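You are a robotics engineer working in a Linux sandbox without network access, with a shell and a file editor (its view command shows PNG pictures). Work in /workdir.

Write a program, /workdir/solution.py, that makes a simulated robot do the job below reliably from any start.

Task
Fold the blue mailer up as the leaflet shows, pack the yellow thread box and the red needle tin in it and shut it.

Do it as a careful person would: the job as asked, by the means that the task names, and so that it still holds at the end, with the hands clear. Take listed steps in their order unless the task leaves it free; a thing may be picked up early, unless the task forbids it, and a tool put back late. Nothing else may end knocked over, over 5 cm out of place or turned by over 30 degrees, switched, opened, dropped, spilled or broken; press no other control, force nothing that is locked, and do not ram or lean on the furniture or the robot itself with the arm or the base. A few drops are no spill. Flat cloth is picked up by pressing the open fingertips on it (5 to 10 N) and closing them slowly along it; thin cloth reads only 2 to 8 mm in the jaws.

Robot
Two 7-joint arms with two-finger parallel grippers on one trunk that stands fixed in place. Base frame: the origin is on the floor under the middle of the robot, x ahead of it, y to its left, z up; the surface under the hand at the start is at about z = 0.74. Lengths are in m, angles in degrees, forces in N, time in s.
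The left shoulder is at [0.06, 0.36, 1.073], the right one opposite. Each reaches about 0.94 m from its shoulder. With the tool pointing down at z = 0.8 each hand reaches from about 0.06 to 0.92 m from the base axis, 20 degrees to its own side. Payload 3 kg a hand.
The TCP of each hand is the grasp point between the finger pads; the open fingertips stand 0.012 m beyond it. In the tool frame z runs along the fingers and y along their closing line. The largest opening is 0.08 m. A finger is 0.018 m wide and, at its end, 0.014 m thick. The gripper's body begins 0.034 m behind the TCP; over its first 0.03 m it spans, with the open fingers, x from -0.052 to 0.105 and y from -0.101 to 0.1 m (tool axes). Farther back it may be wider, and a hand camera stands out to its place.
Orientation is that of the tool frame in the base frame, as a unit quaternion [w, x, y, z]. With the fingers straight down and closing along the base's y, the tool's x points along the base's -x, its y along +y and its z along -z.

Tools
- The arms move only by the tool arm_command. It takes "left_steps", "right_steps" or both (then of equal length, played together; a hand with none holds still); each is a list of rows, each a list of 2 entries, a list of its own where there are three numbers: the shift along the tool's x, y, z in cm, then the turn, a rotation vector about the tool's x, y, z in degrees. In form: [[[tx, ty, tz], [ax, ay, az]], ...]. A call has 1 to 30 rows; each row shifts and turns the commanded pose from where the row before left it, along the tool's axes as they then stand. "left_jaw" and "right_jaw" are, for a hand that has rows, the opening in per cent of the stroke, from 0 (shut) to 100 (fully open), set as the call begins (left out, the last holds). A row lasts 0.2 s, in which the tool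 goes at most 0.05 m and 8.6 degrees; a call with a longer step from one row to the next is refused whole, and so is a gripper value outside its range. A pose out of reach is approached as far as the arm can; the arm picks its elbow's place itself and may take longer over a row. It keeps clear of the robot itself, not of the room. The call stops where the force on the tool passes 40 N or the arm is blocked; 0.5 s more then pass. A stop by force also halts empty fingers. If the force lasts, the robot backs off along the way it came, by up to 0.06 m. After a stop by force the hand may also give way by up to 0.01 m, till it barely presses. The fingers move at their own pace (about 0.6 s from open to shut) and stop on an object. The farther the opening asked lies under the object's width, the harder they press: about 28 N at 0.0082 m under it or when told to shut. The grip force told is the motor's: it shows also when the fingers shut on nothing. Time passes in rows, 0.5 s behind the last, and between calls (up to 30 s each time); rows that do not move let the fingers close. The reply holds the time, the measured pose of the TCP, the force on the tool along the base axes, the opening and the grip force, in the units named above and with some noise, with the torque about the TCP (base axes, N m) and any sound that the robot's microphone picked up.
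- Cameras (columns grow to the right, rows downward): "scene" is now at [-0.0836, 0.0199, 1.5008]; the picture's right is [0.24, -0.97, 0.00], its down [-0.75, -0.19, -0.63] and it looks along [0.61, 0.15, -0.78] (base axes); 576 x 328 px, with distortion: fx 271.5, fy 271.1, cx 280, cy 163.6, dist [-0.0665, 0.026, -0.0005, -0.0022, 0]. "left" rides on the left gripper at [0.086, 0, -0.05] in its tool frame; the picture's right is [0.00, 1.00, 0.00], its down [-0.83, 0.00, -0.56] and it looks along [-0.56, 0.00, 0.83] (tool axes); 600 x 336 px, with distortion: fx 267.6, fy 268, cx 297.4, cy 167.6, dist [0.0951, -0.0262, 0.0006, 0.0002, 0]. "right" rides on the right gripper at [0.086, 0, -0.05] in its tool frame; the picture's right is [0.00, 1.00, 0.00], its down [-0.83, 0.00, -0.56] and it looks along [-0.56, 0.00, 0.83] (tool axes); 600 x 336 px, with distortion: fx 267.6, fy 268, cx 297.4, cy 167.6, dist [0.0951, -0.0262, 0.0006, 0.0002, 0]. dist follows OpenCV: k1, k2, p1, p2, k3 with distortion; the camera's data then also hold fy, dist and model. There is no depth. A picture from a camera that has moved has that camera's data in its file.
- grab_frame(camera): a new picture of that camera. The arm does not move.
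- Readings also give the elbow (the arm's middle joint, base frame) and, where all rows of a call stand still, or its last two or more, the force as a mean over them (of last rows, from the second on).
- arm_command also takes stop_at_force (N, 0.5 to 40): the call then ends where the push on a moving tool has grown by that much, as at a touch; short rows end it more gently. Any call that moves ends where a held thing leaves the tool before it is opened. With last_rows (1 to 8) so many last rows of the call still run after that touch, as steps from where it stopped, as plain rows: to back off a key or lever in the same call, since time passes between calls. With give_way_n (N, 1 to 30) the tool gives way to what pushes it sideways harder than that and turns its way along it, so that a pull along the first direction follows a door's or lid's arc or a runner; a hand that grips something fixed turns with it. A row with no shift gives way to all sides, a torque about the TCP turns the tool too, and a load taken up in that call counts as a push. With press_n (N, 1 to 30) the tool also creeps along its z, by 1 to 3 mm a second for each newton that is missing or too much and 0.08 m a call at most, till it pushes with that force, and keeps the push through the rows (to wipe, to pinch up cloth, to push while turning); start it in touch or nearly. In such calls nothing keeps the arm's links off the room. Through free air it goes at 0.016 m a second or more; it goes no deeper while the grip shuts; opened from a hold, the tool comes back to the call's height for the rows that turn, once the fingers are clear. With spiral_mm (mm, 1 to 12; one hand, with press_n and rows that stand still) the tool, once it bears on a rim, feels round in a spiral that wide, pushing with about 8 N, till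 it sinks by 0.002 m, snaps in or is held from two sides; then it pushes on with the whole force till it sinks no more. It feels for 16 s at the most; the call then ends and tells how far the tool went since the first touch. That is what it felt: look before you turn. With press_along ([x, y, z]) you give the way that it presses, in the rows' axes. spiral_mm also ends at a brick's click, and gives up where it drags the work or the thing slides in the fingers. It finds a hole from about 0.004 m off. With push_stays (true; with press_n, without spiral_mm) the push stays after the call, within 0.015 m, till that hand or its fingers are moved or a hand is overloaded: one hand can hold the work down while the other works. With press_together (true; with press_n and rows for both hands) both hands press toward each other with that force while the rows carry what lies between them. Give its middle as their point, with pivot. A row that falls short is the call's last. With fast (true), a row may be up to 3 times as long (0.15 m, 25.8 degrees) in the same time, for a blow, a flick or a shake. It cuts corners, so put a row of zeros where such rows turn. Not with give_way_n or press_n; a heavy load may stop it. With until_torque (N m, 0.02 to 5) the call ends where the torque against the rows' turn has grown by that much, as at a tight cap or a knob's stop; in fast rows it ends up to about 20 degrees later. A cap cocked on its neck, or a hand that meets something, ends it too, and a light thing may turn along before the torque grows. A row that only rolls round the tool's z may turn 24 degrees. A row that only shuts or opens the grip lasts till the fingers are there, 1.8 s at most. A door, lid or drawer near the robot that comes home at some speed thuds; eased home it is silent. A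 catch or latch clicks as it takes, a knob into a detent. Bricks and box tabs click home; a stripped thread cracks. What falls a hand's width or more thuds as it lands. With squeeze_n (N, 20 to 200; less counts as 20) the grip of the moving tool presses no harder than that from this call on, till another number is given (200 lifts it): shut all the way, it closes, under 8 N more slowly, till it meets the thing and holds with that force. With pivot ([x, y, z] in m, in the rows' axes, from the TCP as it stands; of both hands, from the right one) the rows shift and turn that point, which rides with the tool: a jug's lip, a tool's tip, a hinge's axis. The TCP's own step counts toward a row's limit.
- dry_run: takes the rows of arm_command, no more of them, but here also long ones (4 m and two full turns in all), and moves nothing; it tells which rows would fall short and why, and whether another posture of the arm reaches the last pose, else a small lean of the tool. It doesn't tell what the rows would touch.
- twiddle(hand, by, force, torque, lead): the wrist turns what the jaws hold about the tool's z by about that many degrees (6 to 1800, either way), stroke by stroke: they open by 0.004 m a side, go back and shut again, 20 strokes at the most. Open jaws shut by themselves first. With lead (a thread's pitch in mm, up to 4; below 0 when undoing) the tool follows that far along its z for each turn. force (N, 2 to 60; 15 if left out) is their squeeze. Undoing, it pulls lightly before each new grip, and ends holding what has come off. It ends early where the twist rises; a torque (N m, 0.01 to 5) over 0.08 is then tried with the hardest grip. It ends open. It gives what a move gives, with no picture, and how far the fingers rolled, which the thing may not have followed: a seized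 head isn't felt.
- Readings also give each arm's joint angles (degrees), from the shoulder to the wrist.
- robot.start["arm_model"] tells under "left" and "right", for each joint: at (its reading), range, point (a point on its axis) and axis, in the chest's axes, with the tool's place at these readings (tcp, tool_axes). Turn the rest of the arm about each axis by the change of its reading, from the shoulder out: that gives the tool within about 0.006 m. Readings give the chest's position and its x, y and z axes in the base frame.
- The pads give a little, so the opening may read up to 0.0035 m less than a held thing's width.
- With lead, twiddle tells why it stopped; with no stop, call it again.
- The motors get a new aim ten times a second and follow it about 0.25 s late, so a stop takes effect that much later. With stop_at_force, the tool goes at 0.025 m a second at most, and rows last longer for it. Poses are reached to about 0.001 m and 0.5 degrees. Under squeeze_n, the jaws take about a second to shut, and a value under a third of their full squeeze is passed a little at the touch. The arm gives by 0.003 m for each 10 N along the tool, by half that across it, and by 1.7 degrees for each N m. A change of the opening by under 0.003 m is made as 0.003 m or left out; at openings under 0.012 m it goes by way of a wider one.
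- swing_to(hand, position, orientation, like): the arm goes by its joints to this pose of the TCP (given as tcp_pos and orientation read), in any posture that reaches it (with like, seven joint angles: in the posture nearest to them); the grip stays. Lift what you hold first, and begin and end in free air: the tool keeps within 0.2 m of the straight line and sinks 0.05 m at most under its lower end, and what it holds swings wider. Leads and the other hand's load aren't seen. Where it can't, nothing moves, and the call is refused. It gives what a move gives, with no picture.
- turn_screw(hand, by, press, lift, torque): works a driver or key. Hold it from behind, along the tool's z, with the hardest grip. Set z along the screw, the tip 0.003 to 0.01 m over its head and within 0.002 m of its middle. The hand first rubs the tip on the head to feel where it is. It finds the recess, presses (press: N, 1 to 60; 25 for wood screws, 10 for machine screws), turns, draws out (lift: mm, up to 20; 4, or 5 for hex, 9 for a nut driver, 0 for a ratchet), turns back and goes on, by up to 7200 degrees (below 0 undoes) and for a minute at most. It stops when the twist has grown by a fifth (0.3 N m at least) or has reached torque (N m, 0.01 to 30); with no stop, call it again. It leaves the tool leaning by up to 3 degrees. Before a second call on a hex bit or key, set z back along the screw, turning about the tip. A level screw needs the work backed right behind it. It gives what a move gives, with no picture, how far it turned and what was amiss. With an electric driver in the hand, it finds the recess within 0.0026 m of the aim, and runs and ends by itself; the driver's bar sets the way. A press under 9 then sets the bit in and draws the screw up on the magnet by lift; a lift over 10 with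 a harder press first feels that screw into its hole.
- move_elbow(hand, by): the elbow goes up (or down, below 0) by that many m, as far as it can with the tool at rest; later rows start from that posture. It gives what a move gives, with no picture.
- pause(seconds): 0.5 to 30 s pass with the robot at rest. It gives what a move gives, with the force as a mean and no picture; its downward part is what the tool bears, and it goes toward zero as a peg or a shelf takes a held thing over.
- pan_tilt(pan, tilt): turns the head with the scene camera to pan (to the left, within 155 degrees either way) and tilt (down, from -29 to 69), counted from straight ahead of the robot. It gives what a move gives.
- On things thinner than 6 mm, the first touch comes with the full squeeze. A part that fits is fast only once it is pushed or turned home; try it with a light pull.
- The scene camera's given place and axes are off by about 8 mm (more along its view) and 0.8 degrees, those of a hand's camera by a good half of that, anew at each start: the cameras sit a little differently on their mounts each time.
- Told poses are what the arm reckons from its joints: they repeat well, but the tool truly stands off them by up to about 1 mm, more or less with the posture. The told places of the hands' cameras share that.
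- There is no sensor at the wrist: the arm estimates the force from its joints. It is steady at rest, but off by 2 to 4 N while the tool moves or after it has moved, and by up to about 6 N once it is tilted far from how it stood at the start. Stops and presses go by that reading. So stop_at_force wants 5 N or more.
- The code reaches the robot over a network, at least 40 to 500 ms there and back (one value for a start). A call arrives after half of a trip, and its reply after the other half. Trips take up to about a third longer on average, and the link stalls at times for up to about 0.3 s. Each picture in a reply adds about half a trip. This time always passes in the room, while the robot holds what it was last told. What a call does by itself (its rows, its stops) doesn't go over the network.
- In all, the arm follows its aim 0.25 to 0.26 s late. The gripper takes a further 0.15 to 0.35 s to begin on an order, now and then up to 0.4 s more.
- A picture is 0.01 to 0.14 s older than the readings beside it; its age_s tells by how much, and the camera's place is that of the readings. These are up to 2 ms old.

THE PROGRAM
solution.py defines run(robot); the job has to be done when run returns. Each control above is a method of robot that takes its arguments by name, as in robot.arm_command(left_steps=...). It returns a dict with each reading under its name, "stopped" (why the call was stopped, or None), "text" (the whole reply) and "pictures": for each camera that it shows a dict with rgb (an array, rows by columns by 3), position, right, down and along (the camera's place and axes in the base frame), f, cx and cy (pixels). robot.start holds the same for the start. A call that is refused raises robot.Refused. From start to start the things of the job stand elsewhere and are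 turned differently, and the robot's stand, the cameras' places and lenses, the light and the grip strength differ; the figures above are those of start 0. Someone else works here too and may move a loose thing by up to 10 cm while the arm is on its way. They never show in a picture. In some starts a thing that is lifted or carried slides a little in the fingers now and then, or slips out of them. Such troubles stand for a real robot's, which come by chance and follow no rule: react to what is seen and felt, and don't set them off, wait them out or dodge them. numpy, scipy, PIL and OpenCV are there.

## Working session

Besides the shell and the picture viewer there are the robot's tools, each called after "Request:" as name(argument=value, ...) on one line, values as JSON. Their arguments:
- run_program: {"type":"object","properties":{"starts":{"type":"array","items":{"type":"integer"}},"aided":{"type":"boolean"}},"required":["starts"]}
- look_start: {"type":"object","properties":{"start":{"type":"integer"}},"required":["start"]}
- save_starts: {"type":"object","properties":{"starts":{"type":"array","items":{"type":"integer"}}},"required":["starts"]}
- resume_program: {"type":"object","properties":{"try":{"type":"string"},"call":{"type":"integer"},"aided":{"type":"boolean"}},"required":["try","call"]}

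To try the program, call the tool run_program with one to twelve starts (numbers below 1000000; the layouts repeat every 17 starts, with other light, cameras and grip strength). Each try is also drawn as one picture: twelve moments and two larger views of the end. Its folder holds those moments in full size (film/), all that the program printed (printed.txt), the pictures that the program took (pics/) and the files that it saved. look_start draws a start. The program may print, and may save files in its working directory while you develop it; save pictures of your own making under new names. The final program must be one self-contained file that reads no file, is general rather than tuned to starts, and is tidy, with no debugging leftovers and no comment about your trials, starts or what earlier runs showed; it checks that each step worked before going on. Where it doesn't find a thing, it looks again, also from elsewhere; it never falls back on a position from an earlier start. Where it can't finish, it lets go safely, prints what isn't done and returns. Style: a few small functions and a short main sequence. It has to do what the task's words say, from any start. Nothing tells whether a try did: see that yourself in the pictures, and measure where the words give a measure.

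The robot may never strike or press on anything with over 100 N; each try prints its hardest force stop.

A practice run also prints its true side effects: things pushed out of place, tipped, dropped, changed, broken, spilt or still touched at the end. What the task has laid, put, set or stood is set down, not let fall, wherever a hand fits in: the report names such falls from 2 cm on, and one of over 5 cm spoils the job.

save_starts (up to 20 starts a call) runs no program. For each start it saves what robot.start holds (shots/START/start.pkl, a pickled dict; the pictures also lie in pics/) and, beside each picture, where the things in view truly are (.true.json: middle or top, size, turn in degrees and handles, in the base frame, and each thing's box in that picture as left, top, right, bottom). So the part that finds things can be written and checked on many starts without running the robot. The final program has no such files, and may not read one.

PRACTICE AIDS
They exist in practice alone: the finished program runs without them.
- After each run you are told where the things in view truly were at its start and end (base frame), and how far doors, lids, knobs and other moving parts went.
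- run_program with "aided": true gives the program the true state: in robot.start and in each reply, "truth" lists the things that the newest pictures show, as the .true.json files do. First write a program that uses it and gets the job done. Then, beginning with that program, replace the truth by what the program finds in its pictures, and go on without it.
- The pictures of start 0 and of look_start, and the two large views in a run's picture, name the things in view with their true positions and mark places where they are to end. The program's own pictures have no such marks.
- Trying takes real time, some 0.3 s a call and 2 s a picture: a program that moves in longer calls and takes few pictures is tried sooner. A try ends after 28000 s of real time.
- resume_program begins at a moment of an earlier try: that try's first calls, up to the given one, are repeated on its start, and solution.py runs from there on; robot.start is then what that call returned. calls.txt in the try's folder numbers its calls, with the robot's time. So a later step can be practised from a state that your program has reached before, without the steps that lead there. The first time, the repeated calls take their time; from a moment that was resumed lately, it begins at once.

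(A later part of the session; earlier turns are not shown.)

```bash
cd /workdir; cat core.py
```

```text
"""Folds the blue mailer, packs the thread box and the needle tin in it and shuts it.

Lengths are in mm and angles in degrees. The mailer's own frame has its origin under the middle of
the base, u toward the front wall, v across and z up; its two sides are called 1 and -1 by the sign of v.
"""
import re
from collections import namedtuple

import cv2
import numpy as np
from scipy.ndimage import map_coordinates
from scipy.optimize import least_squares
from scipy.spatial.transform import Rotation

HANDS = ("left", "right")
CAMERAS = ("scene", "left", "right")
TABLE = 740.0
FINGERTIP = 12.0                                 # how far the fingertips stand beyond the TCP
THICK, HALF = 13.5, 9.0                          # a fingertip's thickness and half its width
CAMERA_FROM = {"left": -85.0, "right": 60.0}     # the wrist turns its camera from this azimuth on
CARD = 3.0                                       # the card's thickness
WALL, SIDE, RIM, LID = 61.5, 95.0, 64.6, 119.4   # u and v of the walls, their height, the lid's length

Item = namedtuple("Item", "name length width height hue v")
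ITEMS = (Item("thread box", 100, 46, 20, hue=1, v=38), Item("needle tin", 90, 52, 18, hue=-1, v=-33))


class Trouble(Exception):
    """A step did not go as planned."""


def expect(condition, complaint):
    if not condition:
        raise Trouble(complaint)


# ---------------------------------------------------------------- geometry

def cos(degrees):
    return np.cos(np.radians(degrees))


def sin(degrees):
    return np.sin(np.radians(degrees))


def sweep(start, end, step=5.0):
    return np.linspace(start, end, int(abs(end - start) / step) + 2)


def turn(axis, degrees):
    return Rotation.from_rotvec(np.radians(degrees) * np.array(axis, float)).as_matrix()


def tool(camera, lean=0.0, toward=None):
    """Fingers down, the camera at one azimuth, the wrist leaning toward it or toward another."""
    toward = camera if toward is None else toward
    return turn((-sin(toward), cos(toward), 0), lean) @ turn((0, 0, 1), camera) @ np.diag([1.0, -1.0, -1.0])


def lean_and_roll(hand, axes):
    """Splits an orientation into a lean vector and a camera azimuth within the wrist's range."""
    axis = np.cross((0, 0, -1), axes[:, 2])
    lean = axis * np.degrees(np.arctan2(np.linalg.norm(axis), -axes[2, 2])) / max(np.linalg.norm(axis), 1e-9)
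    x = turn(lean, -1) @ axes[:, 0]
    roll = (np.degrees(np.arctan2(x[1], x[0])) - CAMERA_FROM[hand]) % 360 + CAMERA_FROM[hand]
    return np.array([lean[0], lean[1], roll])


class Frame:
    """A place on the table with a heading."""

    def __init__(self, x, y, yaw=0.0):
        self.x, self.y, self.yaw = x, y, yaw
        self.origin, self.axes = np.array([x, y, TABLE]), turn((0, 0, 1), yaw)

    def world(self, points):
        return np.asarray(points, float) @ self.axes.T + self.origin

    def local(self, points):
        return (np.asarray(points, float) - self.origin) @ self.axes

    def pose(self, tip, axes):
        return self.world(tip), self.axes @ axes

    def shifted(self, u, v=0.0):
        return Frame(*self.world((u, v, 0))[:2], self.yaw)

    def tipped(self, u, degrees):
        """The same frame with its front raised about the line across the table at u."""
        frame = Frame(self.x, self.y, self.yaw)
        frame.axes = self.axes @ turn((0, -1, 0), degrees)
        frame.origin = self.world((u, 0, 0)) - u * frame.axes[:, 0]
        return frame

    def distance(self, other):
        """How far the farther of two points beside the middle lies from where the other frame has it."""
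        points = [(0, 80, 0), (0, -80, 0)]
        return np.linalg.norm(self.world(points) - other.world(points), axis=1).max()


# ---------------------------------------------------------------- the mailer's die-cut shape

def both_halves(half):
    return half + [(u, -v) for u, v in half[::-1]]


def panels():
    """name: (parent, a point on the crease, the way out from it, outline), parents first."""
    notch = [(123.5 - 10.5 * sin(a), 10.5 * cos(a)) for a in (0, 30, 60)]
    corner = [(-280.5 - 20 * sin(a), 62 + 20 * cos(a)) for a in (0, 30, 60, 90)]
    shape = {
        "base": (None, (0, 0), (1, 0), both_halves([(-61.5, 98), (61.5, 98)])),
        "front": ("base", (61.5, 0), (1, 0), both_halves([(61.5, 95), (123.5, 95)] + notch)),
        "back": ("base", (-61.5, 0), (-1, 0), both_halves([(-61.5, 95), (-124.6, 95)])),
        "lid": ("back", (-124.6, 0), (-1, 0), both_halves([(-124.6, 87), (-244, 87)])),
        "tuck": ("lid", (-244, 0), (-1, 0), both_halves([(-244, 82)] + corner)),
    }
    ear = [(64, 95), (64.5, 148), (67, 151.5), (106, 151.5), (119, 127), (121.5, 95)]
    wing = [(-126, 87), (-127.5, 92), (-134, 105.5), (-142, 116), (-157, 127.5), (-178, 140), (-218.5, 140), (-237, 87)]
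    sides = {
        "front ear": ("front", 95, ear),
        "back ear": ("back", 95, [(-u - 0.5, v) for u, v in ear]),
        "wing": ("lid", 87, wing),
        "outer": ("base", 98.2, [(-62.5, 98.2), (-62.5, 161.3), (62.5, 161.3), (62.5, 98.2)]),
        "top": ("outer", 161.3, [(-58.5, 161.3), (-58.5, 168), (58.5, 168), (58.5, 161.3)]),
        "inner": ("top", 168, [(-58.3, 168), (-55.5, 229), (55.5, 229), (58.3, 168)]),
    }
    for name, (parent, crease, outline) in sides.items():
        for side in (1, -1):
            shape[name, side] = ((parent, side) if parent in sides else parent, (0, side * crease), (0, side),
                                 [(u, side * v) for u, v in outline])
    return shape


def border(outline, step=5.0):
    corners = np.array(outline, float)
    return np.vstack([np.linspace(a, b, int(np.linalg.norm(b - a) / step) + 1, endpoint=False)
                      for a, b in zip(corners, np.roll(corners, -1, 0))])


PANELS = panels()
BORDERS = {name: border(panel[3]) for name, panel in PANELS.items()}


def placed_panels(folds):
    """name: (axes, offset) that take a panel from the flat blank to where these folds put it."""
    placed = {None: (np.eye(3), np.zeros(3))}
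    for name, (parent, point, out, _) in PANELS.items():
        crease, fold = np.array([*point, CARD / 2]), turn((out[1], -out[0], 0), folds.get(name, 0.0))
        axes, offset = placed[parent]
        placed[name] = axes @ fold, offset + axes @ (crease - fold @ crease)
    return placed


def in_place(points, folds):
    placed = placed_panels(folds)
    return np.vstack([part @ placed[name][0].T + placed[name][1] for name, part in points.items()])


# ---------------------------------------------------------------- moving

class Arms:
    """Moves the fingertips through poses (point, axes) given in the base frame."""

    def __init__(self, robot):
        self.robot, self.state, self.heard = robot, robot.start, ""
        self.aim = {hand: self.measured(hand) for hand in HANDS}

    def measured(self, hand):
        w, x, y, z = self.state[hand + "_orientation"]
        axes = Rotation.from_quat([x, y, z, w]).as_matrix()
        return 1000 * np.array(self.state[hand + "_tcp_pos"]) + FINGERTIP * axes[:, 2], axes

    def sync(self, *hands):
        self.aim.update({hand: self.measured(hand) for hand in hands})

    def gap(self, hand):
        return 1000 * self.state[hand + "_finger_gap"]

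    def height(self, hand):
        return self.aim[hand][0][2] - TABLE

    def shifted(self, hand, by):
        return self.aim[hand][0] + by, self.aim[hand][1]

    def at_height(self, hand, height):
        return self.shifted(hand, (0, 0, height - self.height(hand)))

    def poses(self, hand, way, step):
        """Cuts a way into poses that lie at most a step apart."""
        corners = [np.r_[tip, lean_and_roll(hand, axes)] for tip, axes in [self.aim[hand], *way]]
        for a, b in zip(corners, corners[1:]):
            count = max(np.linalg.norm((b - a)[:3]) / step, np.linalg.norm((b - a)[3:]) / min(7.5, step))
            for q in np.linspace(a, b, int(count) + 2)[1:]:
                yield q[:3], turn((q[3], q[4], 0), 1) @ tool(q[5])

    def row(self, hand, pose):
        (tip, axes), (new_tip, new_axes) = self.aim[hand], pose
        self.aim[hand] = pose
        shift = new_tip - FINGERTIP * new_axes[:, 2] - tip + FINGERTIP * axes[:, 2]
        return [(shift @ axes / 10).tolist(), np.degrees(Rotation.from_matrix(axes.T @ new_axes).as_rotvec()).tolist()]

    def go(self, hand, way, step=45.0, gap=None, loose=False, holding=False, **options):
        """Follows a way at a step per row. False if it ended at a touch that was asked for."""
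        if gap is not None:
            options[hand + "_jaw"] = gap / 0.8
        poses = list(self.poses(hand, way, step))
        while poses:
            self.state = self.robot.arm_command(**{hand + "_steps": [self.row(hand, pose) for pose in poses[:30]]}, **options)
            self.heard += self.state.get("heard") or ""
            stopped, done = self.state["stopped"], 30
            short = np.linalg.norm(self.measured(hand)[0] - self.aim[hand][0]) > 14 and not loose
            if stopped or short:
                self.sync(*HANDS)
            if stopped and "left the tool" in stopped and not holding:
                done = max(1, int(re.search(r"row (\d+)", stopped)[1]) - 1)
            elif stopped and "stop_at_force" in options:
                return False
            else:
                expect(not stopped and not short, stopped or f"the {hand} hand fell short")
            poses = poses[done:]
        return True

    def grip(self, hand, gap, **options):
        self.go(hand, [self.aim[hand]] * 6, gap=gap, **options)
        return self.gap(hand)

    def travel(self, hand, pose, height, gap=None):
        """Straight up to a height, across, and down to the pose."""
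        over = np.r_[pose[0][:2], max(height + TABLE, pose[0][2])], pose[1]
        self.go(hand, [self.at_height(hand, max(height, self.height(hand))), over, pose], gap=gap)

    def feel(self, hand, pose, force=6, step=1.5):
        """Creeps toward a pose until something is touched; tells whether it was."""
        return not self.go(hand, [pose], step=step, stop_at_force=force)

    def press(self, hand, way, force, **options):
        self.go(hand, way, loose=True, press_n=force, press_along=(way[0][1].T @ (0, 0, -1)).tolist(), **options)

    def lift_off(self, hand, by, **options):
        self.sync(hand)
        self.go(hand, [self.shifted(hand, by)], loose=True, **options)
        self.sync(hand)

    def elbow_up(self, hand):
        self.state = self.robot.move_elbow(hand=hand, by=0.2)

    def left_elbow_out(self, angle):
        """Lowers the left elbow outward till the upper arm has rolled this far."""
        for _ in range(8):
            if self.state["left_joint angles"][2] < angle:
                self.state = self.robot.move_elbow(hand="left", by=-0.015)
```

```bash
cd /workdir; cat eyes.py
```

```text
# ---------------------------------------------------------------- seeing

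class View:
    """One picture, freed of distortion. mount is the shift and turn by which its camera sits off."""

    def __init__(self, picture, mount):
        self.lens = np.array([[picture["f"], 0, picture["cx"]], [0, picture["fy"], picture["cy"]], [0, 0, 1]])
        self.rgb, whole = (cv2.undistort(image.astype(np.float32), self.lens, np.array(picture["dist"], float))
                           for image in (picture["rgb"], np.ones(picture["rgb"].shape[:2])))
        self.inside = cv2.erode(whole, np.ones((9, 9)), borderValue=0) > 0.99
        self.place, self.mount = 1000 * np.array(picture["position"]), mount
        self.axes = np.column_stack([picture[key] for key in ("right", "down", "along")])
        red, _, blue = cv2.split(self.rgb)
        self.off_card = edge_distance(blue / 2 - red, blue - 1.9 * red > -15)

    def pixels(self, points):
        local = ((points - self.place) @ self.axes - self.mount[:3]) @ turn(self.mount[3:], 1)
        return local[..., :2] / np.maximum(local[..., 2:], 10) * np.diag(self.lens)[:2] + self.lens[:2, 2]

    def sample(self, image, points):
        """The image's values where these points of the room appear."""
        return map_coordinates(image, np.moveaxis(self.pixels(points)[..., ::-1], -1, 0), order=1, mode="nearest")

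    def on_level(self, pixels, height):
        """The places at a height over the table that these pixels show."""
        rays = np.c_[pixels, np.ones(len(pixels))] @ np.linalg.inv(self.lens).T @ (self.axes @ turn(self.mount[3:], 1)).T
        eye = self.place + self.axes @ self.mount[:3]
        return eye + rays * (TABLE + height - eye[2]) / np.minimum(rays[:, 2:], -0.05)

    def log_colours(self):
        return cv2.split(np.log(cv2.GaussianBlur(self.rgb, (3, 3), 0) + 12))


def edge_distance(tone, rough):
    """Signed distance in pixels from a region's edge, taken where the tone is halfway between its two sides."""
    rough, ring = cv2.medianBlur(rough.astype(np.uint8), 3), np.ones((3, 3))
    inner, outer = (cv2.GaussianBlur(tone * core, (0, 0), 3) / (cv2.GaussianBlur(core, (0, 0), 3) + 1e-6)
                    for core in (cv2.erode(mask, ring).astype(np.float32) for mask in (rough, 1 - rough)))
    share = np.clip((tone - outer) / np.maximum(inner - outer, 10), cv2.erode(rough, ring), cv2.dilate(rough, ring, iterations=2))
    fine = (cv2.resize(share, None, fx=3, fy=3) > 0.5).astype(np.uint8)
    outside, within = (np.clip(cv2.distanceTransform(mask, cv2.DIST_L2, 5) - 0.5, 0, 900) for mask in (1 - fine, fine))
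    return cv2.resize(outside - within, tone.shape[::-1], interpolation=cv2.INTER_AREA) / 3


def silhouette(view, box, folds):
    """The points of each panel's border that the camera should see against something other than card."""
    placed, faces, world, facing = placed_panels(folds), {}, {}, {}
    mask = np.zeros(view.inside.shape, np.uint8)
    for name, points in BORDERS.items():
        axes, offset = placed[name]
        over = (box.local(view.place) - offset) @ axes[:, 2] - CARD / 2
        faces[name] = np.c_[points, np.full(len(points), CARD * (over > 0))]
        world[name] = box.world(faces[name] @ axes.T + offset)
        facing[name] = abs(over) > 0.25 * np.linalg.norm(view.place - world[name].mean(0))
        cv2.fillPoly(mask, [np.round(16 * view.pixels(world[name])).astype(np.int32)], 1, shift=4)
    depth = cv2.distanceTransform(cv2.morphologyEx(mask, cv2.MORPH_CLOSE, np.ones((5, 5))), cv2.DIST_L2, 3)
    rim = (view.inside & (depth < 2)).astype(np.float32)
    return {name: faces[name][facing[name] & (view.sample(rim, world[name]) > 0.7)] for name in faces}


def misses(views, box, folds, outlines=None):
    """By how many pixels each point of the mailer's outline misses the card's edge in the pictures."""
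    outlines = outlines or [silhouette(view, box, folds) for view in views]
    return np.concatenate([view.sample(view.off_card, box.world(in_place(points, folds)))
                           for view, points in zip(views, outlines)])


def agreement(views, box, folds):
    return np.sum(np.clip(1.5 - abs(misses(views, box, folds)) / 3, -0.4, 1))


def share_on_edge(views, box, folds):
    hits = abs(misses(views, box, folds)) < 1.5
    return hits.sum() / max(len(hits), 300)


def fit_mailer(views, box, folds, free=(), mounts=()):
    """Shifts the mailer, bends its free creases and, if asked, corrects camera mounts till its outline matches."""
    first = np.r_[box.x, box.y, box.yaw, [folds.get(name, 0) for name in free], np.zeros(6 * len(mounts))]
    spread = np.r_[10, 10, 4, np.full(len(free), 4.0), np.tile([1, 1, 4, 0.3, 0.3, 0.3], len(mounts))]

    def unpack(values):
        for mount, correction in zip(mounts, values[3 + len(free):].reshape(-1, 6)):
            mount[:] = correction
        return Frame(*values[:3]), {**folds, **dict(zip(free, values[3:]))}

    def residuals(values, outlines, scale):
        """Misses count less and less beyond the scale, so that hidden edges don't pull."""
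        miss = misses(views, *unpack(values), outlines)
        return np.r_[np.sign(miss) * np.sqrt(np.log1p((miss / scale) ** 2)), (values - first) / spread]

    values = first
    for scale in (10, 4, 1.5, 0.8) if mounts else (4, 1.5, 0.8):
        outlines = [silhouette(view, *unpack(values)) for view in views]
        values = least_squares(residuals, values, args=(outlines, scale), x_scale=spread, ftol=1e-3, max_nfev=25).x
    return unpack(values)


def read_folds(views, box, folds, creases):
    """Tries each crease through its whole swing; another angle has to look clearly better than the expected one."""
    for name in creases:
        trials = [folds] + [{**folds, name: angle} for angle in range(-6, 115, 6)]
        folds = max(trials, key=lambda trial: agreement(views, box, trial) + 15 * (trial is trials[0]))
    return folds


def best_place(clues, guess, reach, swing, step):
    """The best place on a grid round a guess, and its score. A clue is (view, image, points that it rates)."""
    shifts = np.mgrid[-reach:reach + 1:step, -reach:reach + 1:step, 0:1].reshape(3, -1).T
    found = []
    for yaw in guess.yaw + np.linspace(-swing, swing, 2 * int(np.ceil(swing / step)) + 1):
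        frame = Frame(guess.x, guess.y, yaw)
        score = sum(view.sample(image, frame.world(points) + shifts[:, None]).mean(1) for view, image, points in clues)
        found.append((score.max(), *(frame.origin + shifts[score.argmax()])[:2], yaw))
    return Frame(*max(found)[1:]), max(found)[0]


def search_mailer(views, box, folds, reach, swing):
    """The place round a guess where the mailer's outline and its inside best match the pictures."""
    middles = in_place({name: np.c_[(points[::16] + points.mean(0)) / 2, np.ones(len(points[::16]))]
                        for name, points in BORDERS.items()}, folds)
    clues = []
    for view in views:
        outline = in_place(silhouette(view, box, folds), folds)
        if len(outline) > 120:
            clues += [(view, -np.minimum(abs(view.off_card), 10), outline[::4]), (view, -np.clip(view.off_card, 0, 10), middles)]
    return best_place(clues, box, reach, swing, 8)[0] if clues else box


def find_leaflet(view, near):
    """Where the leaflet's stand shows grey against the table, or None."""
    _, green, blue = view.log_colours()
    tone = np.clip(abs(green - blue), 0.05, 0.2) / 0.15

    def edge(out):
        half = [(-96 - out, 210 + out, 0), (96, 210 + out, 0), (-33 - 0.44 * out, 210 + out, 265 + 0.9 * out)]
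        return border(half + [(u, -v, z) for u, v, z in half[::-1]], 20)

    for margin, grid in ((14, (320, 0, 14)), (6, (21, 6, 3))):
        near, contrast = best_place([(view, tone, edge(margin)), (view, -tone, edge(-margin))], near, *grid)
    return near if contrast > 0.12 else None


def find_item(view, item, near, reach, least=0.85):
    """Where the item lies flat with at least this share of its length and width in view, or None."""
    red, green, blue = view.log_colours()
    hue = item.hue * (2 * green - red - blue)
    mask = ((hue - np.median(hue[view.inside]) > 0.38) & (red > blue) & view.inside).astype(np.uint8)
    mask = cv2.morphologyEx(cv2.morphologyEx(mask, cv2.MORPH_CLOSE, np.ones((5, 5))), cv2.MORPH_OPEN, np.ones((3, 3)))
    half = np.array([item.length, item.width]) / 2
    for patch in sorted(cv2.findContours(mask, cv2.RETR_EXTERNAL, cv2.CHAIN_APPROX_NONE)[0], key=cv2.contourArea, reverse=True):
        (x, y), sides, yaw = cv2.minAreaRect(view.on_level(patch[:, 0], CARD + item.height)[:, :2].astype(np.float32))
        place, shares = Frame(x, y, (yaw + 90 * (sides[0] < sides[1]) + 30) % 180 - 30), np.sort(sides)[::-1] / half / 2
        if np.hypot(x - near.x, y - near.y) < reach and least < shares.min() and shares.max() < 1.5:
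            # The side faces widen the patch toward the camera, so its far edges are the ones to go by.
            return place.shifted(*np.clip(place.local(view.place)[:2] / half, -1, 1) * half * (1 - shares))
    return None
```

```bash
cd /workdir; cat job.py
```

```text
# ---------------------------------------------------------------- keeping track

class Job:
    """The robot and what it knows of the things on the table."""

    def __init__(self, robot):
        self.robot, self.arms = robot, Arms(robot)
        self.mounts = {camera: np.zeros(6) for camera in CAMERAS}
        self.box, self.folds, self.leaflet, self.items = None, {}, None, {}

    def views(self, *cameras):
        return [View(self.robot.grab_frame(camera=name)["pictures"][name], self.mounts[name]) for name in cameras or CAMERAS]

    def look(self, *creases, reach=120, turns=(0,)):
        """Finds the mailer anew and reads these creases; returns how far it stood from where it was thought to be."""
        views, last = self.views(), self.box
        guesses = [last] + [search_mailer(views, Frame(last.x, last.y, last.yaw + by), self.folds, reach, 32) for by in turns]
        box = max((fit_mailer(views, guess, self.folds)[0] for guess in guesses), key=lambda box: agreement(views, box, self.folds))
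        free = [name for name in creases if name in ("front", "back", "lid", "tuck")]
        box, folds = fit_mailer(views, box, read_folds(views, box, self.folds, creases), free)
        expect(share_on_edge(views, box, folds) > 0.4, "the mailer can't be made out")
        self.box, self.folds = Frame(box.x, box.y, (box.yaw + 60) % 360 - 60), folds
        return box.distance(last)

    def fold(self, name):
        return self.folds.get(name, 0.0)

    def beside_leaflet(self, x, y, yaw=0.0):
        return Frame(self.leaflet.x + x, self.leaflet.y + y, yaw)

    def watch(self, hand, camera, out=170, height=240, box=None):
        """Takes a hand to where its camera has the mailer in view."""
        pose = (box or self.box).origin + (out * cos(camera), out * sin(camera), height), tool(camera)
        self.arms.go(hand, [pose])

    def left_away(self):
        return self.beside_leaflet(270, 40).pose((0, 0, 300), tool(120))

    def approach(self, hand, pose_at, height, gap):
        """Brings a hand to a pose over the mailer and looks again, till the mailer has stayed where it was."""
        for _ in range(4):
            self.arms.travel(hand, pose_at(self.box), height, gap)
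            if self.look() < 8:
                return
        raise Trouble("the mailer doesn't stay put")

    def lower(self, hand, pose):
        expect(not self.arms.feel(hand, pose, force=10, step=5), f"something is in the {hand} hand's way")

    def hold_down(self, hand, u, v, axes, gap=80, force=20):
        """Presses a panel that lies on the table with the open fingertips."""
        self.approach(hand, lambda box: box.pose((u, v, 130), axes), 150, gap)
        if hand == "left":
            self.arms.left_elbow_out(24)
        self.arms.go(hand, [self.box.pose((u, v, 12), axes)])
        self.arms.feel(hand, self.box.pose((u, v, 1), axes), step=1.0)
        self.arms.press(hand, [self.arms.aim[hand]] * 7, force, push_stays=True)

    def carry(self, grasp_at, *goals):
        """The right hand slides the mailer over the table by what it holds."""
        places = [self.box]
        for goal in goals:
            start, count = places[-1], max(abs(goal.yaw - places[-1].yaw) / 7, goal.distance(places[-1]) / 20)
            places += [Frame(*p) for p in np.linspace((start.x, start.y, start.yaw), (goal.x, goal.y, goal.yaw), 2 + int(count))[1:]]
        try:
            self.arms.go("right", [grasp_at(place) for place in places], step=30, holding=True)
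        finally:
            tip, axes = self.arms.measured("right")
            self.box = min(places, key=lambda p: np.linalg.norm(grasp_at(p)[0] - tip) + 60 * np.linalg.norm(grasp_at(p)[1] - axes))
        expect(self.arms.gap("right") > 1.2, "the mailer slipped out of the fingers")


def survey(job):
    """Finds the blank and the leaflet, and learns from the blank how the cameras sit on their mounts."""
    for pan in (None, 0, -20, 20):
        if pan is not None:
            job.robot.pan_tilt(pan=pan, tilt=48)
        scene = job.views("scene")
        box, _ = fit_mailer(scene, search_mailer(scene, Frame(620, -150), {}, 320, 56), {})
        if share_on_edge(scene, box, {}) > 0.4 and find_leaflet(scene[0], Frame(box.x - 200, box.y + 300)):
            break
    else:
        raise Trouble("the mailer and its leaflet are not in sight")
    views = []
    for left, right in (((90, 230, 300), (190, 110, 270)), ((70, 170, 270), (280, 170, 270))):
        job.watch("right", *right, box.shifted(-60))
        job.watch("left", *left, box.shifted(-60))
        views += job.views()
    box, _ = fit_mailer(views, box, {}, mounts=list(job.mounts.values()))
    expect(min(share_on_edge(views[i::3], box, {}) for i in (1, 2)) > 0.75, "the views of the blank disagree")
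    job.box, job.leaflet = box, find_leaflet(scene[0], Frame(box.x - 200, box.y + 300))
    expect(job.leaflet, "the leaflet is not in sight")


def seek(job, item):
    """Looks for an item with the left camera: where it was last, then all over that side of the table."""
    tray = job.beside_leaflet(240, 50)
    last = job.items.get(item, tray)
    spots = [(last.x, min(last.y, tray.y + 40) + 30, 90), (tray.x - 40, tray.y, 180), (tray.x, tray.y - 100, 90)]
    for x, y, camera in spots:
        job.arms.travel("left", Frame(x, y).pose((0, 0, 220), tool(camera)), 220, gap=80)
        place = find_item(job.views("left")[0], item, last, 350)
        if place:
            job.items[item] = place
            return place
    raise Trouble(f"the {item.name} is not in sight")


# ---------------------------------------------------------------- front and back walls

def on_face(r, angle):
    """(outward, up) of a point on the outer face of a panel that stands at this angle."""
    return r * cos(angle) + CARD / 2 * sin(angle), r * sin(angle) + CARD / 2 * (1 - cos(angle))


class FrontCrease:
    """Poses of the shut right fingers in the plane across the front crease: r outward from it, z up."""

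    def __init__(self, job, v):
        self.arms, self.box, self.point = job.arms, job.box, np.array([WALL, v, 0.0])

    def at(self, r, z, lean=0.0):
        """The pose that puts the fingertips' inner corner at (r, z)."""
        axes = turn((0, 1, 0), lean) @ turn((1, 0, 0), 3) @ tool(270)
        return self.box.pose(self.point + (r + THICK * cos(lean), 0, z - THICK * sin(lean)), axes)

    def kick_up(self):
        """Lifts the flat wall by friction on its edge, far enough that it stays off the table."""
        arms = self.arms
        arms.travel("right", self.at(70, 7), 60, gap=0)
        if arms.feel("right", self.at(70, -3)):
            self.point[2] = arms.height("right")
        if arms.feel("right", self.at(55, -0.5), force=7):
            self.point[0] += (arms.measured("right")[0] - self.at(62, 0)[0]) @ self.box.axes[:, 0]
        arms.go("right", [self.at(57, -1)], step=2)
        arms.go("right", [self.at(61 * cos(a) - 4.5, 61 * sin(a) - 1) for a in sweep(0, 48, 4)], step=6)
        arms.go("right", [self.at(66, 47), self.at(66, 9, 3)], step=20)

    def get_behind(self):
        self.arms.travel("right", self.at(70, 85), 85, gap=0)
        self.arms.go("right", [self.at(70, 10, 3)], step=20)

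    def push_over(self, angle):
        """Takes the wall, which stands a little off the table, on the fingers' side and pushes it round."""
        way = [self.at(r, z, lean) for r, z, lean in ((56, 10, 5), (50, 22, 8), (41, 32, 11), (22, 44, 8))]
        self.arms.go("right", way + [self.at(*on_face(50, a)) for a in sweep(90, angle)], step=7)


def on_wall(box, swing=0.0):
    """The right hand on the front wall while the base is swung up about the back crease."""
    lean = np.clip(swing - 100, 0, 30)
    tip = (-WALL + 2 * WALL * cos(swing) - 31 * sin(lean), -55, CARD / 2 + 2 * WALL * sin(swing) + 31 * cos(lean))
    return box.pose(tip, tool(270, lean, 180))


def bring_near(job):
    """Drags the blank, with the fingertips pressed on it, to where both hands reach it past the leaflet."""
    goal = Frame(min(678, job.leaflet.x + 280), job.leaflet.y - 380)
    for _ in range(4):
        if job.leaflet.x + 215 < job.box.x < 692 and abs(job.box.y - goal.y) < 38:
            return
        job.hold_down("right", -65, -10, tool(270, 5), force=12)
        job.arms.press("right", [job.arms.shifted("right", 1.35 * (goal.origin - job.box.origin))], 12, step=6)
        job.arms.lift_off("right", (0, 0, 30))
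        job.box = Frame(goal.x, goal.y, job.box.yaw)
        job.watch("right", 280)
        job.look()


def take_front_wall(job):
    """The left hand holds the base down; the right one raises the front wall and grips it."""
    arms = job.arms
    job.hold_down("left", -45, 50, tool(135, np.interp(job.box.x - job.leaflet.x, (225, 260), (18, 24))))
    expect(job.look() < 15, "the blank has moved")
    crease = FrontCrease(job, -45)
    crease.kick_up() if job.fold("front") < 20 else crease.get_behind()
    crease.push_over(122)
    job.folds["front"] = 58
    arms.go("right", [crease.at(10, 66), crease.at(30, 80)], step=20)
    tip, axes = on_wall(job.box)
    arms.go("right", [(tip + job.box.axes @ (12, 0, up), axes) for up in (50, 50, 50, 0)], gap=80)
    arms.go("right", [(tip, axes)] * 6, gap=0)
    expect(arms.gap("right") > 1.2, "the front wall did not come up")
    job.folds["front"] = 90
    arms.lift_off("left", (0, 0, 45))
    arms.go("left", [arms.shifted("left", job.box.axes @ (20, 60, 65)), job.left_away()])


def raise_walls(job):
    """Raises the front wall, then creases the back wall by swinging the base over the lid and back."""
    arms, leaflet = job.arms, job.leaflet
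    if job.fold("back") > 55:
        return
    bring_near(job)
    take_front_wall(job)
    job.carry(on_wall, Frame(max(745, leaflet.x + 350), leaflet.y - 390))
    job.hold_down("left", -170, 60, tool(120, 20))
    box = job.box
    arms.go("right", [on_wall(box, a) for a in sweep(0, 108)], step=12, holding=True)
    arms.lift_off("left", box.axes @ (-25, 10, 45))
    arms.go("left", [box.pose((-112, 260, 310), tool(120)), job.left_away()])
    arms.go("right", [on_wall(box, a) for a in sweep(108, 141)], step=8, holding=True)
    job.robot.pause(seconds=15)
    job.folds.update(front=38, back=69)
    arms.go("right", [on_wall(box, a) for a in sweep(141, 0)], step=14, holding=True)
    job.carry(on_wall, Frame(min(leaflet.x + 215, 628), leaflet.y - 375))
    arms.grip("right", 70)
    arms.go("right", [arms.at_height("right", 100)])
    job.watch("right", 285)
    job.look("back", "front")
    expect(job.fold("back") > 55, "the back wall does not stand")


def overfold_front(job):
    """Presses the front wall far over, so that it afterwards stands upright by itself."""
    arms = job.arms
    job.hold_down("left", 15, 195, tool(90, 20), gap=56)
    expect(job.look() < 15, "the mailer has moved")
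    crease = FrontCrease(job, 45)
    crease.get_behind()
    crease.push_over(153)
    job.robot.pause(seconds=15)
    arms.go("right", [crease.at(*on_face(50, 120)), crease.at(10, 60), crease.at(30, 90)], step=30)
    job.folds.update({"front": 87, ("front ear", 1): -8, ("front ear", -1): -8})
    job.watch("right", 295)
    arms.lift_off("left", (0, 0, 45))
    job.look("front", "back")
    expect(job.fold("front") > 78, "the front wall does not stand")


# ---------------------------------------------------------------- side walls

def on_front(box, side, up=0.0):
    """The left hand on the front wall, at the end away from the side that is worked on."""
    v, z, lean = (78, 36, 26) if side < 0 else (62, 33, 22)
    return box.pose((WALL, -side * (v + 0.4 * up), z + up), tool(-side * 90, lean))


def fork(box, side, u, w, z, lean=58):
    """The right hand reaching in from beside the box; w counts outward from the walls' ends."""
    return box.pose((u, side * (SIDE + w), z), tool(-side * 90, lean, side * 90))


def on_side(box, side, w=0.0, z=30.0, lean=14.0, u=38.0):
    """A hand astride a side wall."""
    return box.pose((u, side * (SIDE + w), z), tool(0, lean))


def over_rim(box, side, z=30.0, tilt=0.0):
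    """The right hand upright on a side wall, or tilted in toward the box."""
    return box.pose((15, side * (SIDE + HALF * sin(tilt)), z), turn((1, 0, 0), side * tilt) @ tool(0))


def hold_front(job, side):
    job.approach("left", lambda box: on_front(box, side, 60), 150, 50)
    job.lower("left", on_front(job.box, side))
    expect(1.2 < job.arms.grip("left", 0) < 5.5, "the left hand missed the front wall")
    job.folds["front"] = 90
    job.look("back")


def fold_ear(job, side, end):
    """One finger of the open right hand pushes in the ear of the front (1) or the back (-1) wall."""
    slope = 0 if end > 0 else 1 / np.tan(np.radians(job.fold("back")))
    first, gap = (-25, 80) if end > 0 else (-14, 56 + 31 * slope)

    def at(a, out=0.0):
        r, z = np.interp(a, (70, 110, 155), (42, 34, 27)), np.interp(a, (100, 140), (28, 19))
        ear = WALL + (z + 6) * slope - r * sin(a) + CARD / 2 * cos(a)
        finger = end * (ear - np.interp(a, (75, 105), (-THICK / 2, THICK / 2)))
        return fork(job.box, side, finger + (gap + THICK) / 2, r * cos(a) + CARD / 2 * sin(a) + 4.8 + out, z)

    job.arms.go("right", [at(first, 40), at(first)], gap=gap, step=30)
    job.arms.go("right", [at(a) for a in sweep(first, 152, 8)] + [at(152)] * 10, step=9)
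    job.arms.go("right", [at(120), at(100, 80)], step=20)
    job.folds["front ear" if end > 0 else "back ear", side] = 85


def raise_flap(job, side):
    """The left hand tips the box so that the right one can get under the side flap and push it upright."""
    arms, box = job.arms, job.box

    def tip_up(start, end):
        arms.go("left", [on_front(box.tipped(-WALL, a), side) for a in sweep(start, end, 3)], step=20, holding=True)

    def at(a):
        w, z = on_face(np.interp(a, (17, 60), (110, 88)), a)
        return fork(box, side, 80, w + 8, z - 7.6)

    arms.go("right", [fork(box, side, 80, 150, z, 45) for z in (40, 10)], gap=80, step=30)
    tip_up(0, 17)
    arms.go("right", [fork(box, side, 80, 125, 10, 45), fork(box, side, 80, 115, 25, 55)], step=10)
    tip_up(17, 0)
    arms.go("right", [at(a) for a in sweep(17, 60)], step=10)
    arms.go("right", [at(a) for a in sweep(60, 95)] + [at(95)] * 8, step=8)
    arms.go("right", [at(60), fork(box, side, 80, 140, 50)], step=20)
    job.folds["outer", side] = 46


def curl_flap(job, side):
    """One finger curls the side flap over the ears; the other ends outside the wall."""
    way = [on_side(job.box, side, w + 46.5, z, 20) for w, z in
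           ((125, 113), (125, 65), (85, 77), (50, 95), (15, 105), (-10, 107), (-35, 102), (-50, 91), (-58, 76))]
    job.arms.go("right", [fork(job.box, side, 38, 170, 110, 30), way[0]], gap=66, step=30)
    job.arms.elbow_up("right")
    job.arms.go("right", way[1:2], step=30)
    job.arms.go("right", way[2:], step=10)


def prop_lid(job):
    """The left hand leaves the front wall and pushes the back wall upright by the lid's wing."""
    box, axes = job.box, tool(90, 15, 50)

    def at(back, up=-22):
        return box.pose((-WALL + 38 - 167 * cos(back), 108, 167 * sin(back) + up), axes)

    job.arms.grip("left", 40)
    job.arms.go("left", [on_front(box, -1, 60), box.pose((30, 130, 210), axes), at(64, 45), at(64)], gap=80)
    job.arms.go("left", [at(back) for back in sweep(64, 93)], step=14)


def pinch_wall(job, side):
    """Closes the right hand on the rolled wall; a small lift lets the inner wall slip down into place."""
    arms, box = job.arms, job.box
    arms.go("right", [on_side(box, side, -8, 33)], step=4, gap=46)
    arms.go("right", [on_side(box, side, -3, 26.5)], step=3, gap=28)
    arms.go("right", [on_side(box, side, 0, 26.5)] * 7 + [on_side(box, side, 0, 40)], step=2, gap=0, loose=True)
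    arms.go("right", [on_side(box, side, 0, 26.5)], step=3)
    expect(6 < arms.gap("right") < 19, "the side wall did not roll in")
    job.folds.update({(name, side): 90 for name in ("front ear", "back ear", "outer", "top", "inner")}, front=88, back=87)


def roll_wall(job, side):
    """Folds in one side's ears and rolls its wall over them; the right hand ends holding that wall."""
    arms = job.arms
    if job.fold(("inner", side)) > 80:
        return
    hold_front(job, side)
    arms.travel("right", fork(job.box, side, 130, 100 if job.fold(("outer", side)) < 20 else 170, 50), 150, gap=80)
    if job.fold(("outer", side)) < 20:
        fold_ear(job, side, 1)
        fold_ear(job, side, -1)
        raise_flap(job, side)
        job.look(("outer", side))
        expect(job.fold(("outer", side)) > 25, "the side flap did not come up")
    curl_flap(job, side)
    if job.fold("back") < 82:
        prop_lid(job)
    arms.go("right", [on_side(job.box, side, w, z) for w, z in ((-11.5, 62), (-9.5, 50), (-7.5, 42))], step=6)
    arms.grip("left", max(40, arms.gap("left")))
    arms.go("left", [arms.shifted("left", (0, 30, 70)), job.left_away()])
    pinch_wall(job, side)


def click_home(job, side):
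    """Pinches the rolled wall and presses its rim with the palm till the tabs click into their slots."""
    arms = job.arms

    def at(z, tilt=0.0):
        return over_rim(job.box, side, z, tilt)

    arms.heard = ""
    for _ in range(3):
        arms.grip("right", 13)
        arms.sync("right")
        arms.go("right", [at(27)], step=5)
        arms.feel("right", at(15), step=1.0)
        rim = arms.height("right")
        arms.grip("right", 0)
        arms.go("right", [at(rim - 3, 4), at(rim - 3, 8)], step=2)
        arms.go("right", [at(rim - 4, 8)] * 3 + [at(rim + 2, 6), at(rim + 2), at(rim - 8)], gap=15, step=2)
        arms.go("right", [at(30)], step=4)
        if "click" in arms.heard:
            return
    raise Trouble("the tabs did not click home")


def lock_wall(job, side):
    """Clicks a rolled wall home. After the first one the box is turned round and brought to where it is packed."""
    arms = job.arms
    if arms.gap("right") > 19:
        job.approach("right", lambda box: on_side(box, side, -8, 90), 150, 66)
        job.lower("right", on_side(job.box, side, -7.5, 42))
        pinch_wall(job, side)
    if abs(job.box.yaw - 180) > 20:
        job.box = Frame(job.box.x, job.box.y, job.box.yaw - 360 * (job.box.yaw > 90))
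        job.carry(lambda box: on_side(box, side), job.beside_leaflet(240, -400, job.box.yaw), job.beside_leaflet(280, -400, -180))
        job.box = Frame(job.box.x, job.box.y, 180)
    click_home(job, side)
    if side < 0:
        arms.go("left", [job.beside_leaflet(270, 140).pose((0, 0, 260), tool(120))])
        arms.grip("right", 0)
        tray = np.mean([place.y for place in job.items.values()])
        job.carry(lambda box: over_rim(box, side), Frame(max(job.leaflet.x + 255, 630), min(-60, tray - 250), 180))
    arms.grip("right", 50)
    arms.go("right", [arms.at_height("right", 110)])
    job.watch("right", 255, 190, 250)
    job.look("lid", "tuck")


# ---------------------------------------------------------------- packing

def pick_up(job, item):
    """The left hand takes an item across its width."""
    arms, place = job.arms, seek(job, item)

    def grasp(up=0.0):
        return place.pose((0, 0, item.height - 6 + up), tool(0, 4))

    for _ in range(4):
        arms.travel("left", grasp(90), 110, gap=80)
        last, place = place, find_item(job.views("left")[0], item, place, 150)
        expect(place, f"the {item.name} has gone from under the hand")
        job.items[item] = place
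        if np.linalg.norm(place.origin - last.origin) < 15:
            break
    arms.travel("left", grasp(35), 0)
    job.lower("left", grasp())
    arms.go("left", [grasp()] * 8, gap=0, squeeze_n=20)
    expect(abs(arms.gap("left") - item.width + 1) < 4, f"the hand missed the {item.name}")


def hold_offset(job, item):
    """How far the held item sticks out toward the camera beyond where it should, as seen against the card."""
    hand = Frame(*job.arms.measured("left")[0][:2], job.box.yaw)
    bottom, reaches = job.arms.height("left") - item.height + 10, np.arange(15.0, 90)
    view, = job.views("left")
    bands = [view.sample(view.off_card, hand.world([(u, v, bottom) for v in range(-18, 19, 3)])) for u in reaches]
    return reaches[np.argmax(np.mean(np.array(bands) > 0, axis=1) < 0.2)] - item.length / 2


def is_packed(job, item):
    job.arms.travel("left", job.box.pose((10, item.v / 2, 150), tool(0, 4)), 150, gap=80)
    return find_item(job.views("left")[0], item, job.box, 75, least=0.6) is not None


def pack(job, item):
    """Lays an item in the box."""
    arms = job.arms
    pick_up(job, item)

    def at(u, z, v=item.v):
        return job.box.pose((u, v, z), tool(0, 4))

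    arms.go("left", [arms.at_height("left", 45), at(20, 45, -230), at(20, 100, -190), at(20, 100), at(6, 92)], holding=True)
    expect(abs(arms.gap("left") - item.width + 1) < 4, f"the {item.name} slipped out of the fingers")
    expect(job.look() < 25, "the box has moved")
    u = np.clip(-hold_offset(job, item), -25, 25)
    arms.go("left", [at(u, 92)], holding=True)
    arms.feel("left", at(u, item.height - 7), step=5)
    expect(arms.height("left") < 48, f"the {item.name} does not go into the box")
    arms.go("left", [arms.aim["left"]] * 5, gap=item.width + 9, squeeze_n=200)
    arms.go("left", [at(u, 90)])
    expect(is_packed(job, item), f"the {item.name} is not in the box")
    arms.go("left", [at(20, 150, -280)])


# ---------------------------------------------------------------- closing

def on_rim(box, side, z=36.0, w=0.0):
    return on_side(box, side, w, z, *((4, 25) if side < 0 else (14, 38)))


def hold_rim(job, hand, side):
    job.approach(hand, lambda box: on_rim(box, side, 85), 130, 40)
    job.lower(hand, on_rim(job.box, side))
    expect(6 < job.arms.grip(hand, 0) < 13, f"the {hand} hand missed the side wall")


def leave_rim(job, hand, side, out):
    job.arms.grip(hand, 40)
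    job.arms.sync(hand)
    job.arms.go(hand, [job.arms.at_height(hand, 90), on_rim(job.box, side, 140, out)])


def fold_wing(job, side):
    """One hand holds the other side wall. A finger pushes the wing round, then the jaws press it onto the lid."""
    arms, (hand, holder), lean = job.arms, HANDS[::-side], 60
    hold_rim(job, holder, -side)

    def reach(u, v):
        return job.box.pose((u, side * v, 135), tool(side * 90, lean))

    def at(a, out=0.0):
        r = np.interp(a, (60, 135), (40, 36))
        finger = -WALL + r * sin(a) - CARD / 2 * cos(a) + np.interp(a, (75, 105), (-THICK / 2, THICK / 2))
        return reach(finger - (56 + THICK) / 2, 87 + r * cos(a) + CARD / 2 * sin(a) + HALF * cos(lean) + out)

    arms.travel(hand, at(-20, 50), 140, gap=56)
    arms.go(hand, [at(-20)], step=30)
    arms.go(hand, [at(a) for a in sweep(-20, 135, 8)], step=9)
    arms.go(hand, [reach(-56, 65)] * 20, gap=14)
    arms.go(hand, [at(135)] * 3 + [at(100), at(95, 90)], gap=56, step=20)
    job.folds["wing", side] = 89
    job.look(("wing", side))
    expect(job.fold(("wing", side)) > 45, "a wing of the lid stays out")
    job.folds["wing", side] = 89
    if holder == "left":
        leave_rim(job, holder, -side, 130)


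def turn_to_close(job):
    """Turns the box so that the right hand has its front and the left hand its back."""
    leaflet = job.leaflet
    if job.arms.gap("right") > 19:
        hold_rim(job, "right", 1)
    job.arms.go("left", [job.beside_leaflet(300, 60).pose((0, 0, 260), tool(180))])
    job.carry(lambda box: on_rim(box, 1), Frame(min(leaflet.x + 280, 700), min(-110, leaflet.y - 250), 270))
    leave_rim(job, "right", 1, 30)
    job.watch("right", 315, 150, 260)
    job.look("lid", "tuck")


def along(length, angle, off=0.0):
    """(u, z) along a panel that leans forward by this angle, off outside its middle plane."""
    return np.array([length * sin(angle) - off * cos(angle), length * cos(angle) + off * sin(angle)])


def on_lid(length, lid, off=0.0):
    return (-WALL, RIM) + along(length, lid, off)


def on_tuck(length, lid, tuck, off=0.0):
    return on_lid(LID, lid) + along(length, lid + tuck, off)


def from_front(box, place, lean):
    """The right hand in the box's middle plane, closing along u."""
    return box.pose((place[0], 0, place[1]), tool(270, lean, 0))


def crease_tuck(job):
    """Grips the tuck and bends it against the lid, which leans back so that the table bears the load."""
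    arms, first = job.arms, (job.fold("lid"), job.fold("tuck"))

    def at(lid, tuck, out=18.0, box=None):
        return from_front(box or job.box, on_tuck(out, lid, tuck), lid + tuck)

    job.approach("right", lambda box: at(*first, 80, box), 280, 60)
    job.lower("right", at(*first))
    expect(1.2 < arms.grip("right", 0) < 5.5, "the right hand missed the tuck")
    arms.go("right", [at(-min(0.6 * tuck, 24), tuck) for tuck in sweep(first[1], 114, 4)], step=8)
    job.robot.pause(seconds=8)
    arms.go("right", [at(lid, 90 - lid) for lid in sweep(-24, 20, 4)], step=10)
    arms.grip("right", 50)
    job.folds.update(lid=5, tuck=61)
    arms.go("right", [at(20, 70, 75), (at(20, 70, 75)[0] + (0, 0, 90), at(20, 30)[1])], step=25)
    job.watch("right", 315, 150, 260)
    job.look("lid", "tuck")
    expect(job.fold("tuck") > 35, "the tuck did not take its crease")


def back_up(job):
    """The left hand's open fingers stand against the back wall and square the box up."""
    def at(u, box=None):
        return (box or job.box).pose((u - CARD / 2 - HALF * cos(43), 0, 53), tool(180, 43))

    job.approach("left", lambda box: at(-110, box), 150, 80)
    job.arms.left_elbow_out(47)
    job.arms.go("left", [at(-70)], step=10)
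    job.arms.go("left", [at(-57.5)], step=3)
    job.box = job.box.shifted(1.5)


def shut_lid(job):
    """One finger bends the tuck under while the other brings the lid down over the front wall."""
    arms = job.arms
    back_up(job)

    def pushing(lid, tuck):
        lean = np.interp(tuck, (45, 80), (22, 0))
        return from_front(job.box, on_tuck(40, lid, tuck, CARD / 2) + along(35, lean - 90), lean)

    def tips(lid):
        return on_lid(LID - 38, lid, CARD / 2), on_tuck(38, lid, 119, CARD / 2)

    def astride(lid):
        return from_front(job.box, np.mean(tips(lid), axis=0), lid - 30.5)

    def on_top(lid, lean):
        return from_front(job.box, tips(lid)[0] + along(gap / 2, lean + 90), lean)

    gap = np.linalg.norm(np.subtract(*tips(0)))
    arms.travel("right", pushing(6, 42), 250, gap=70)
    arms.go("right", [pushing(*folds) for folds in ((10, 62), (15, 78), (21, 92), (27, 106))], step=5)
    arms.go("right", [astride(30)] * 2, step=5, gap=gap)
    arms.go("right", [astride(lid) for lid in sweep(30, 68, 4)], step=7)
    arms.go("right", [on_top(71, 29), on_top(74, 21)], step=4)
    arms.go("left", [arms.shifted("left", job.box.axes @ (-60, 0, 60))])
    arms.go("right", [on_top(78, 10), on_top(85, 3)], step=4)
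    arms.feel("right", on_top(96, 3), force=15)
    job.robot.pause(seconds=15)
    job.folds.update(lid=91, tuck=88)
    arms.go("right", [arms.at_height("right", 150)], step=15)
    arms.go("left", [job.left_away()])
    job.watch("right", 315, 150, 220)
    job.robot.pause(seconds=5)
    job.look("lid")
    expect(job.fold("lid") > 86, "the lid does not stay shut")


# ---------------------------------------------------------------- the sequence

def let_go(job):
    """Sets down what the left hand carries, opens both hands and takes them up out of the way."""
    arms = job.arms
    for hand in HANDS:
        try:
            arms.sync(hand)
            if 40 < arms.gap(hand) < 56 and arms.state[hand + "_finger_force"] > 8:
                arms.feel(hand, arms.at_height(hand, 8), step=5)
            arms.grip(hand, min(80, max(40, arms.gap(hand) + 10)), loose=True, squeeze_n=200)
            arms.lift_off(hand, -60 * arms.aim[hand][1][:, 2], step=15)
            arms.go(hand, [arms.at_height(hand, max(260, arms.height(hand)))], step=30, loose=True)
        except Trouble as trouble:
            print(f"The {hand} hand could not get clear: {trouble}.")
        arms.sync(hand)


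def start_over(job):
    """After a mishap: hands clear, then a fresh look at the mailer."""
    let_go(job)
    if job.leaflet:
        job.arms.travel("left", job.left_away(), 300)
        job.arms.travel("right", (job.box.origin + (60, -160, 280), tool(290)), 280, gap=80)
        job.arms.elbow_up("right")
        job.look("back", "front", "lid", "tuck", reach=200, turns=(0, -60, 60))


def attempt(job, step, *arguments):
    """Does a step, starting it over when it goes wrong; tells whether it got done."""
    for tries in range(4):
        try:
            if tries:
                start_over(job)
            step(job, *arguments)
            return True
        except (Trouble, job.robot.Refused) as trouble:
            print(f"{step.__name__}: {trouble}.")
    return False


STEPS = [
    ("finding the mailer", survey),
    *((f"finding the {item.name}", seek, item) for item in ITEMS),
    ("raising the front and back walls", raise_walls),
    ("setting the front wall upright", overfold_front),
    ("rolling in the first side wall", roll_wall, -1),
    ("locking the first side wall", lock_wall, -1),
    ("rolling in the second side wall", roll_wall, 1),
    ("locking the second side wall", lock_wall, 1),
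    *((f"packing the {item.name}", pack, item) for item in ITEMS),
    ("folding in the first wing", fold_wing, 1),
    ("folding in the second wing", fold_wing, -1),
    ("turning the box", turn_to_close),
    ("creasing the tuck", crease_tuck),
    ("shutting the lid", shut_lid),
]


def run(robot):
    job = Job(robot)
    for number, (_, step, *arguments) in enumerate(STEPS):
        if not attempt(job, step, *arguments):
            let_go(job)
            print("Not done:", ", ".join(name for name, *_ in STEPS[number:]))
            return
    print("The mailer is folded, packed and shut.")
```

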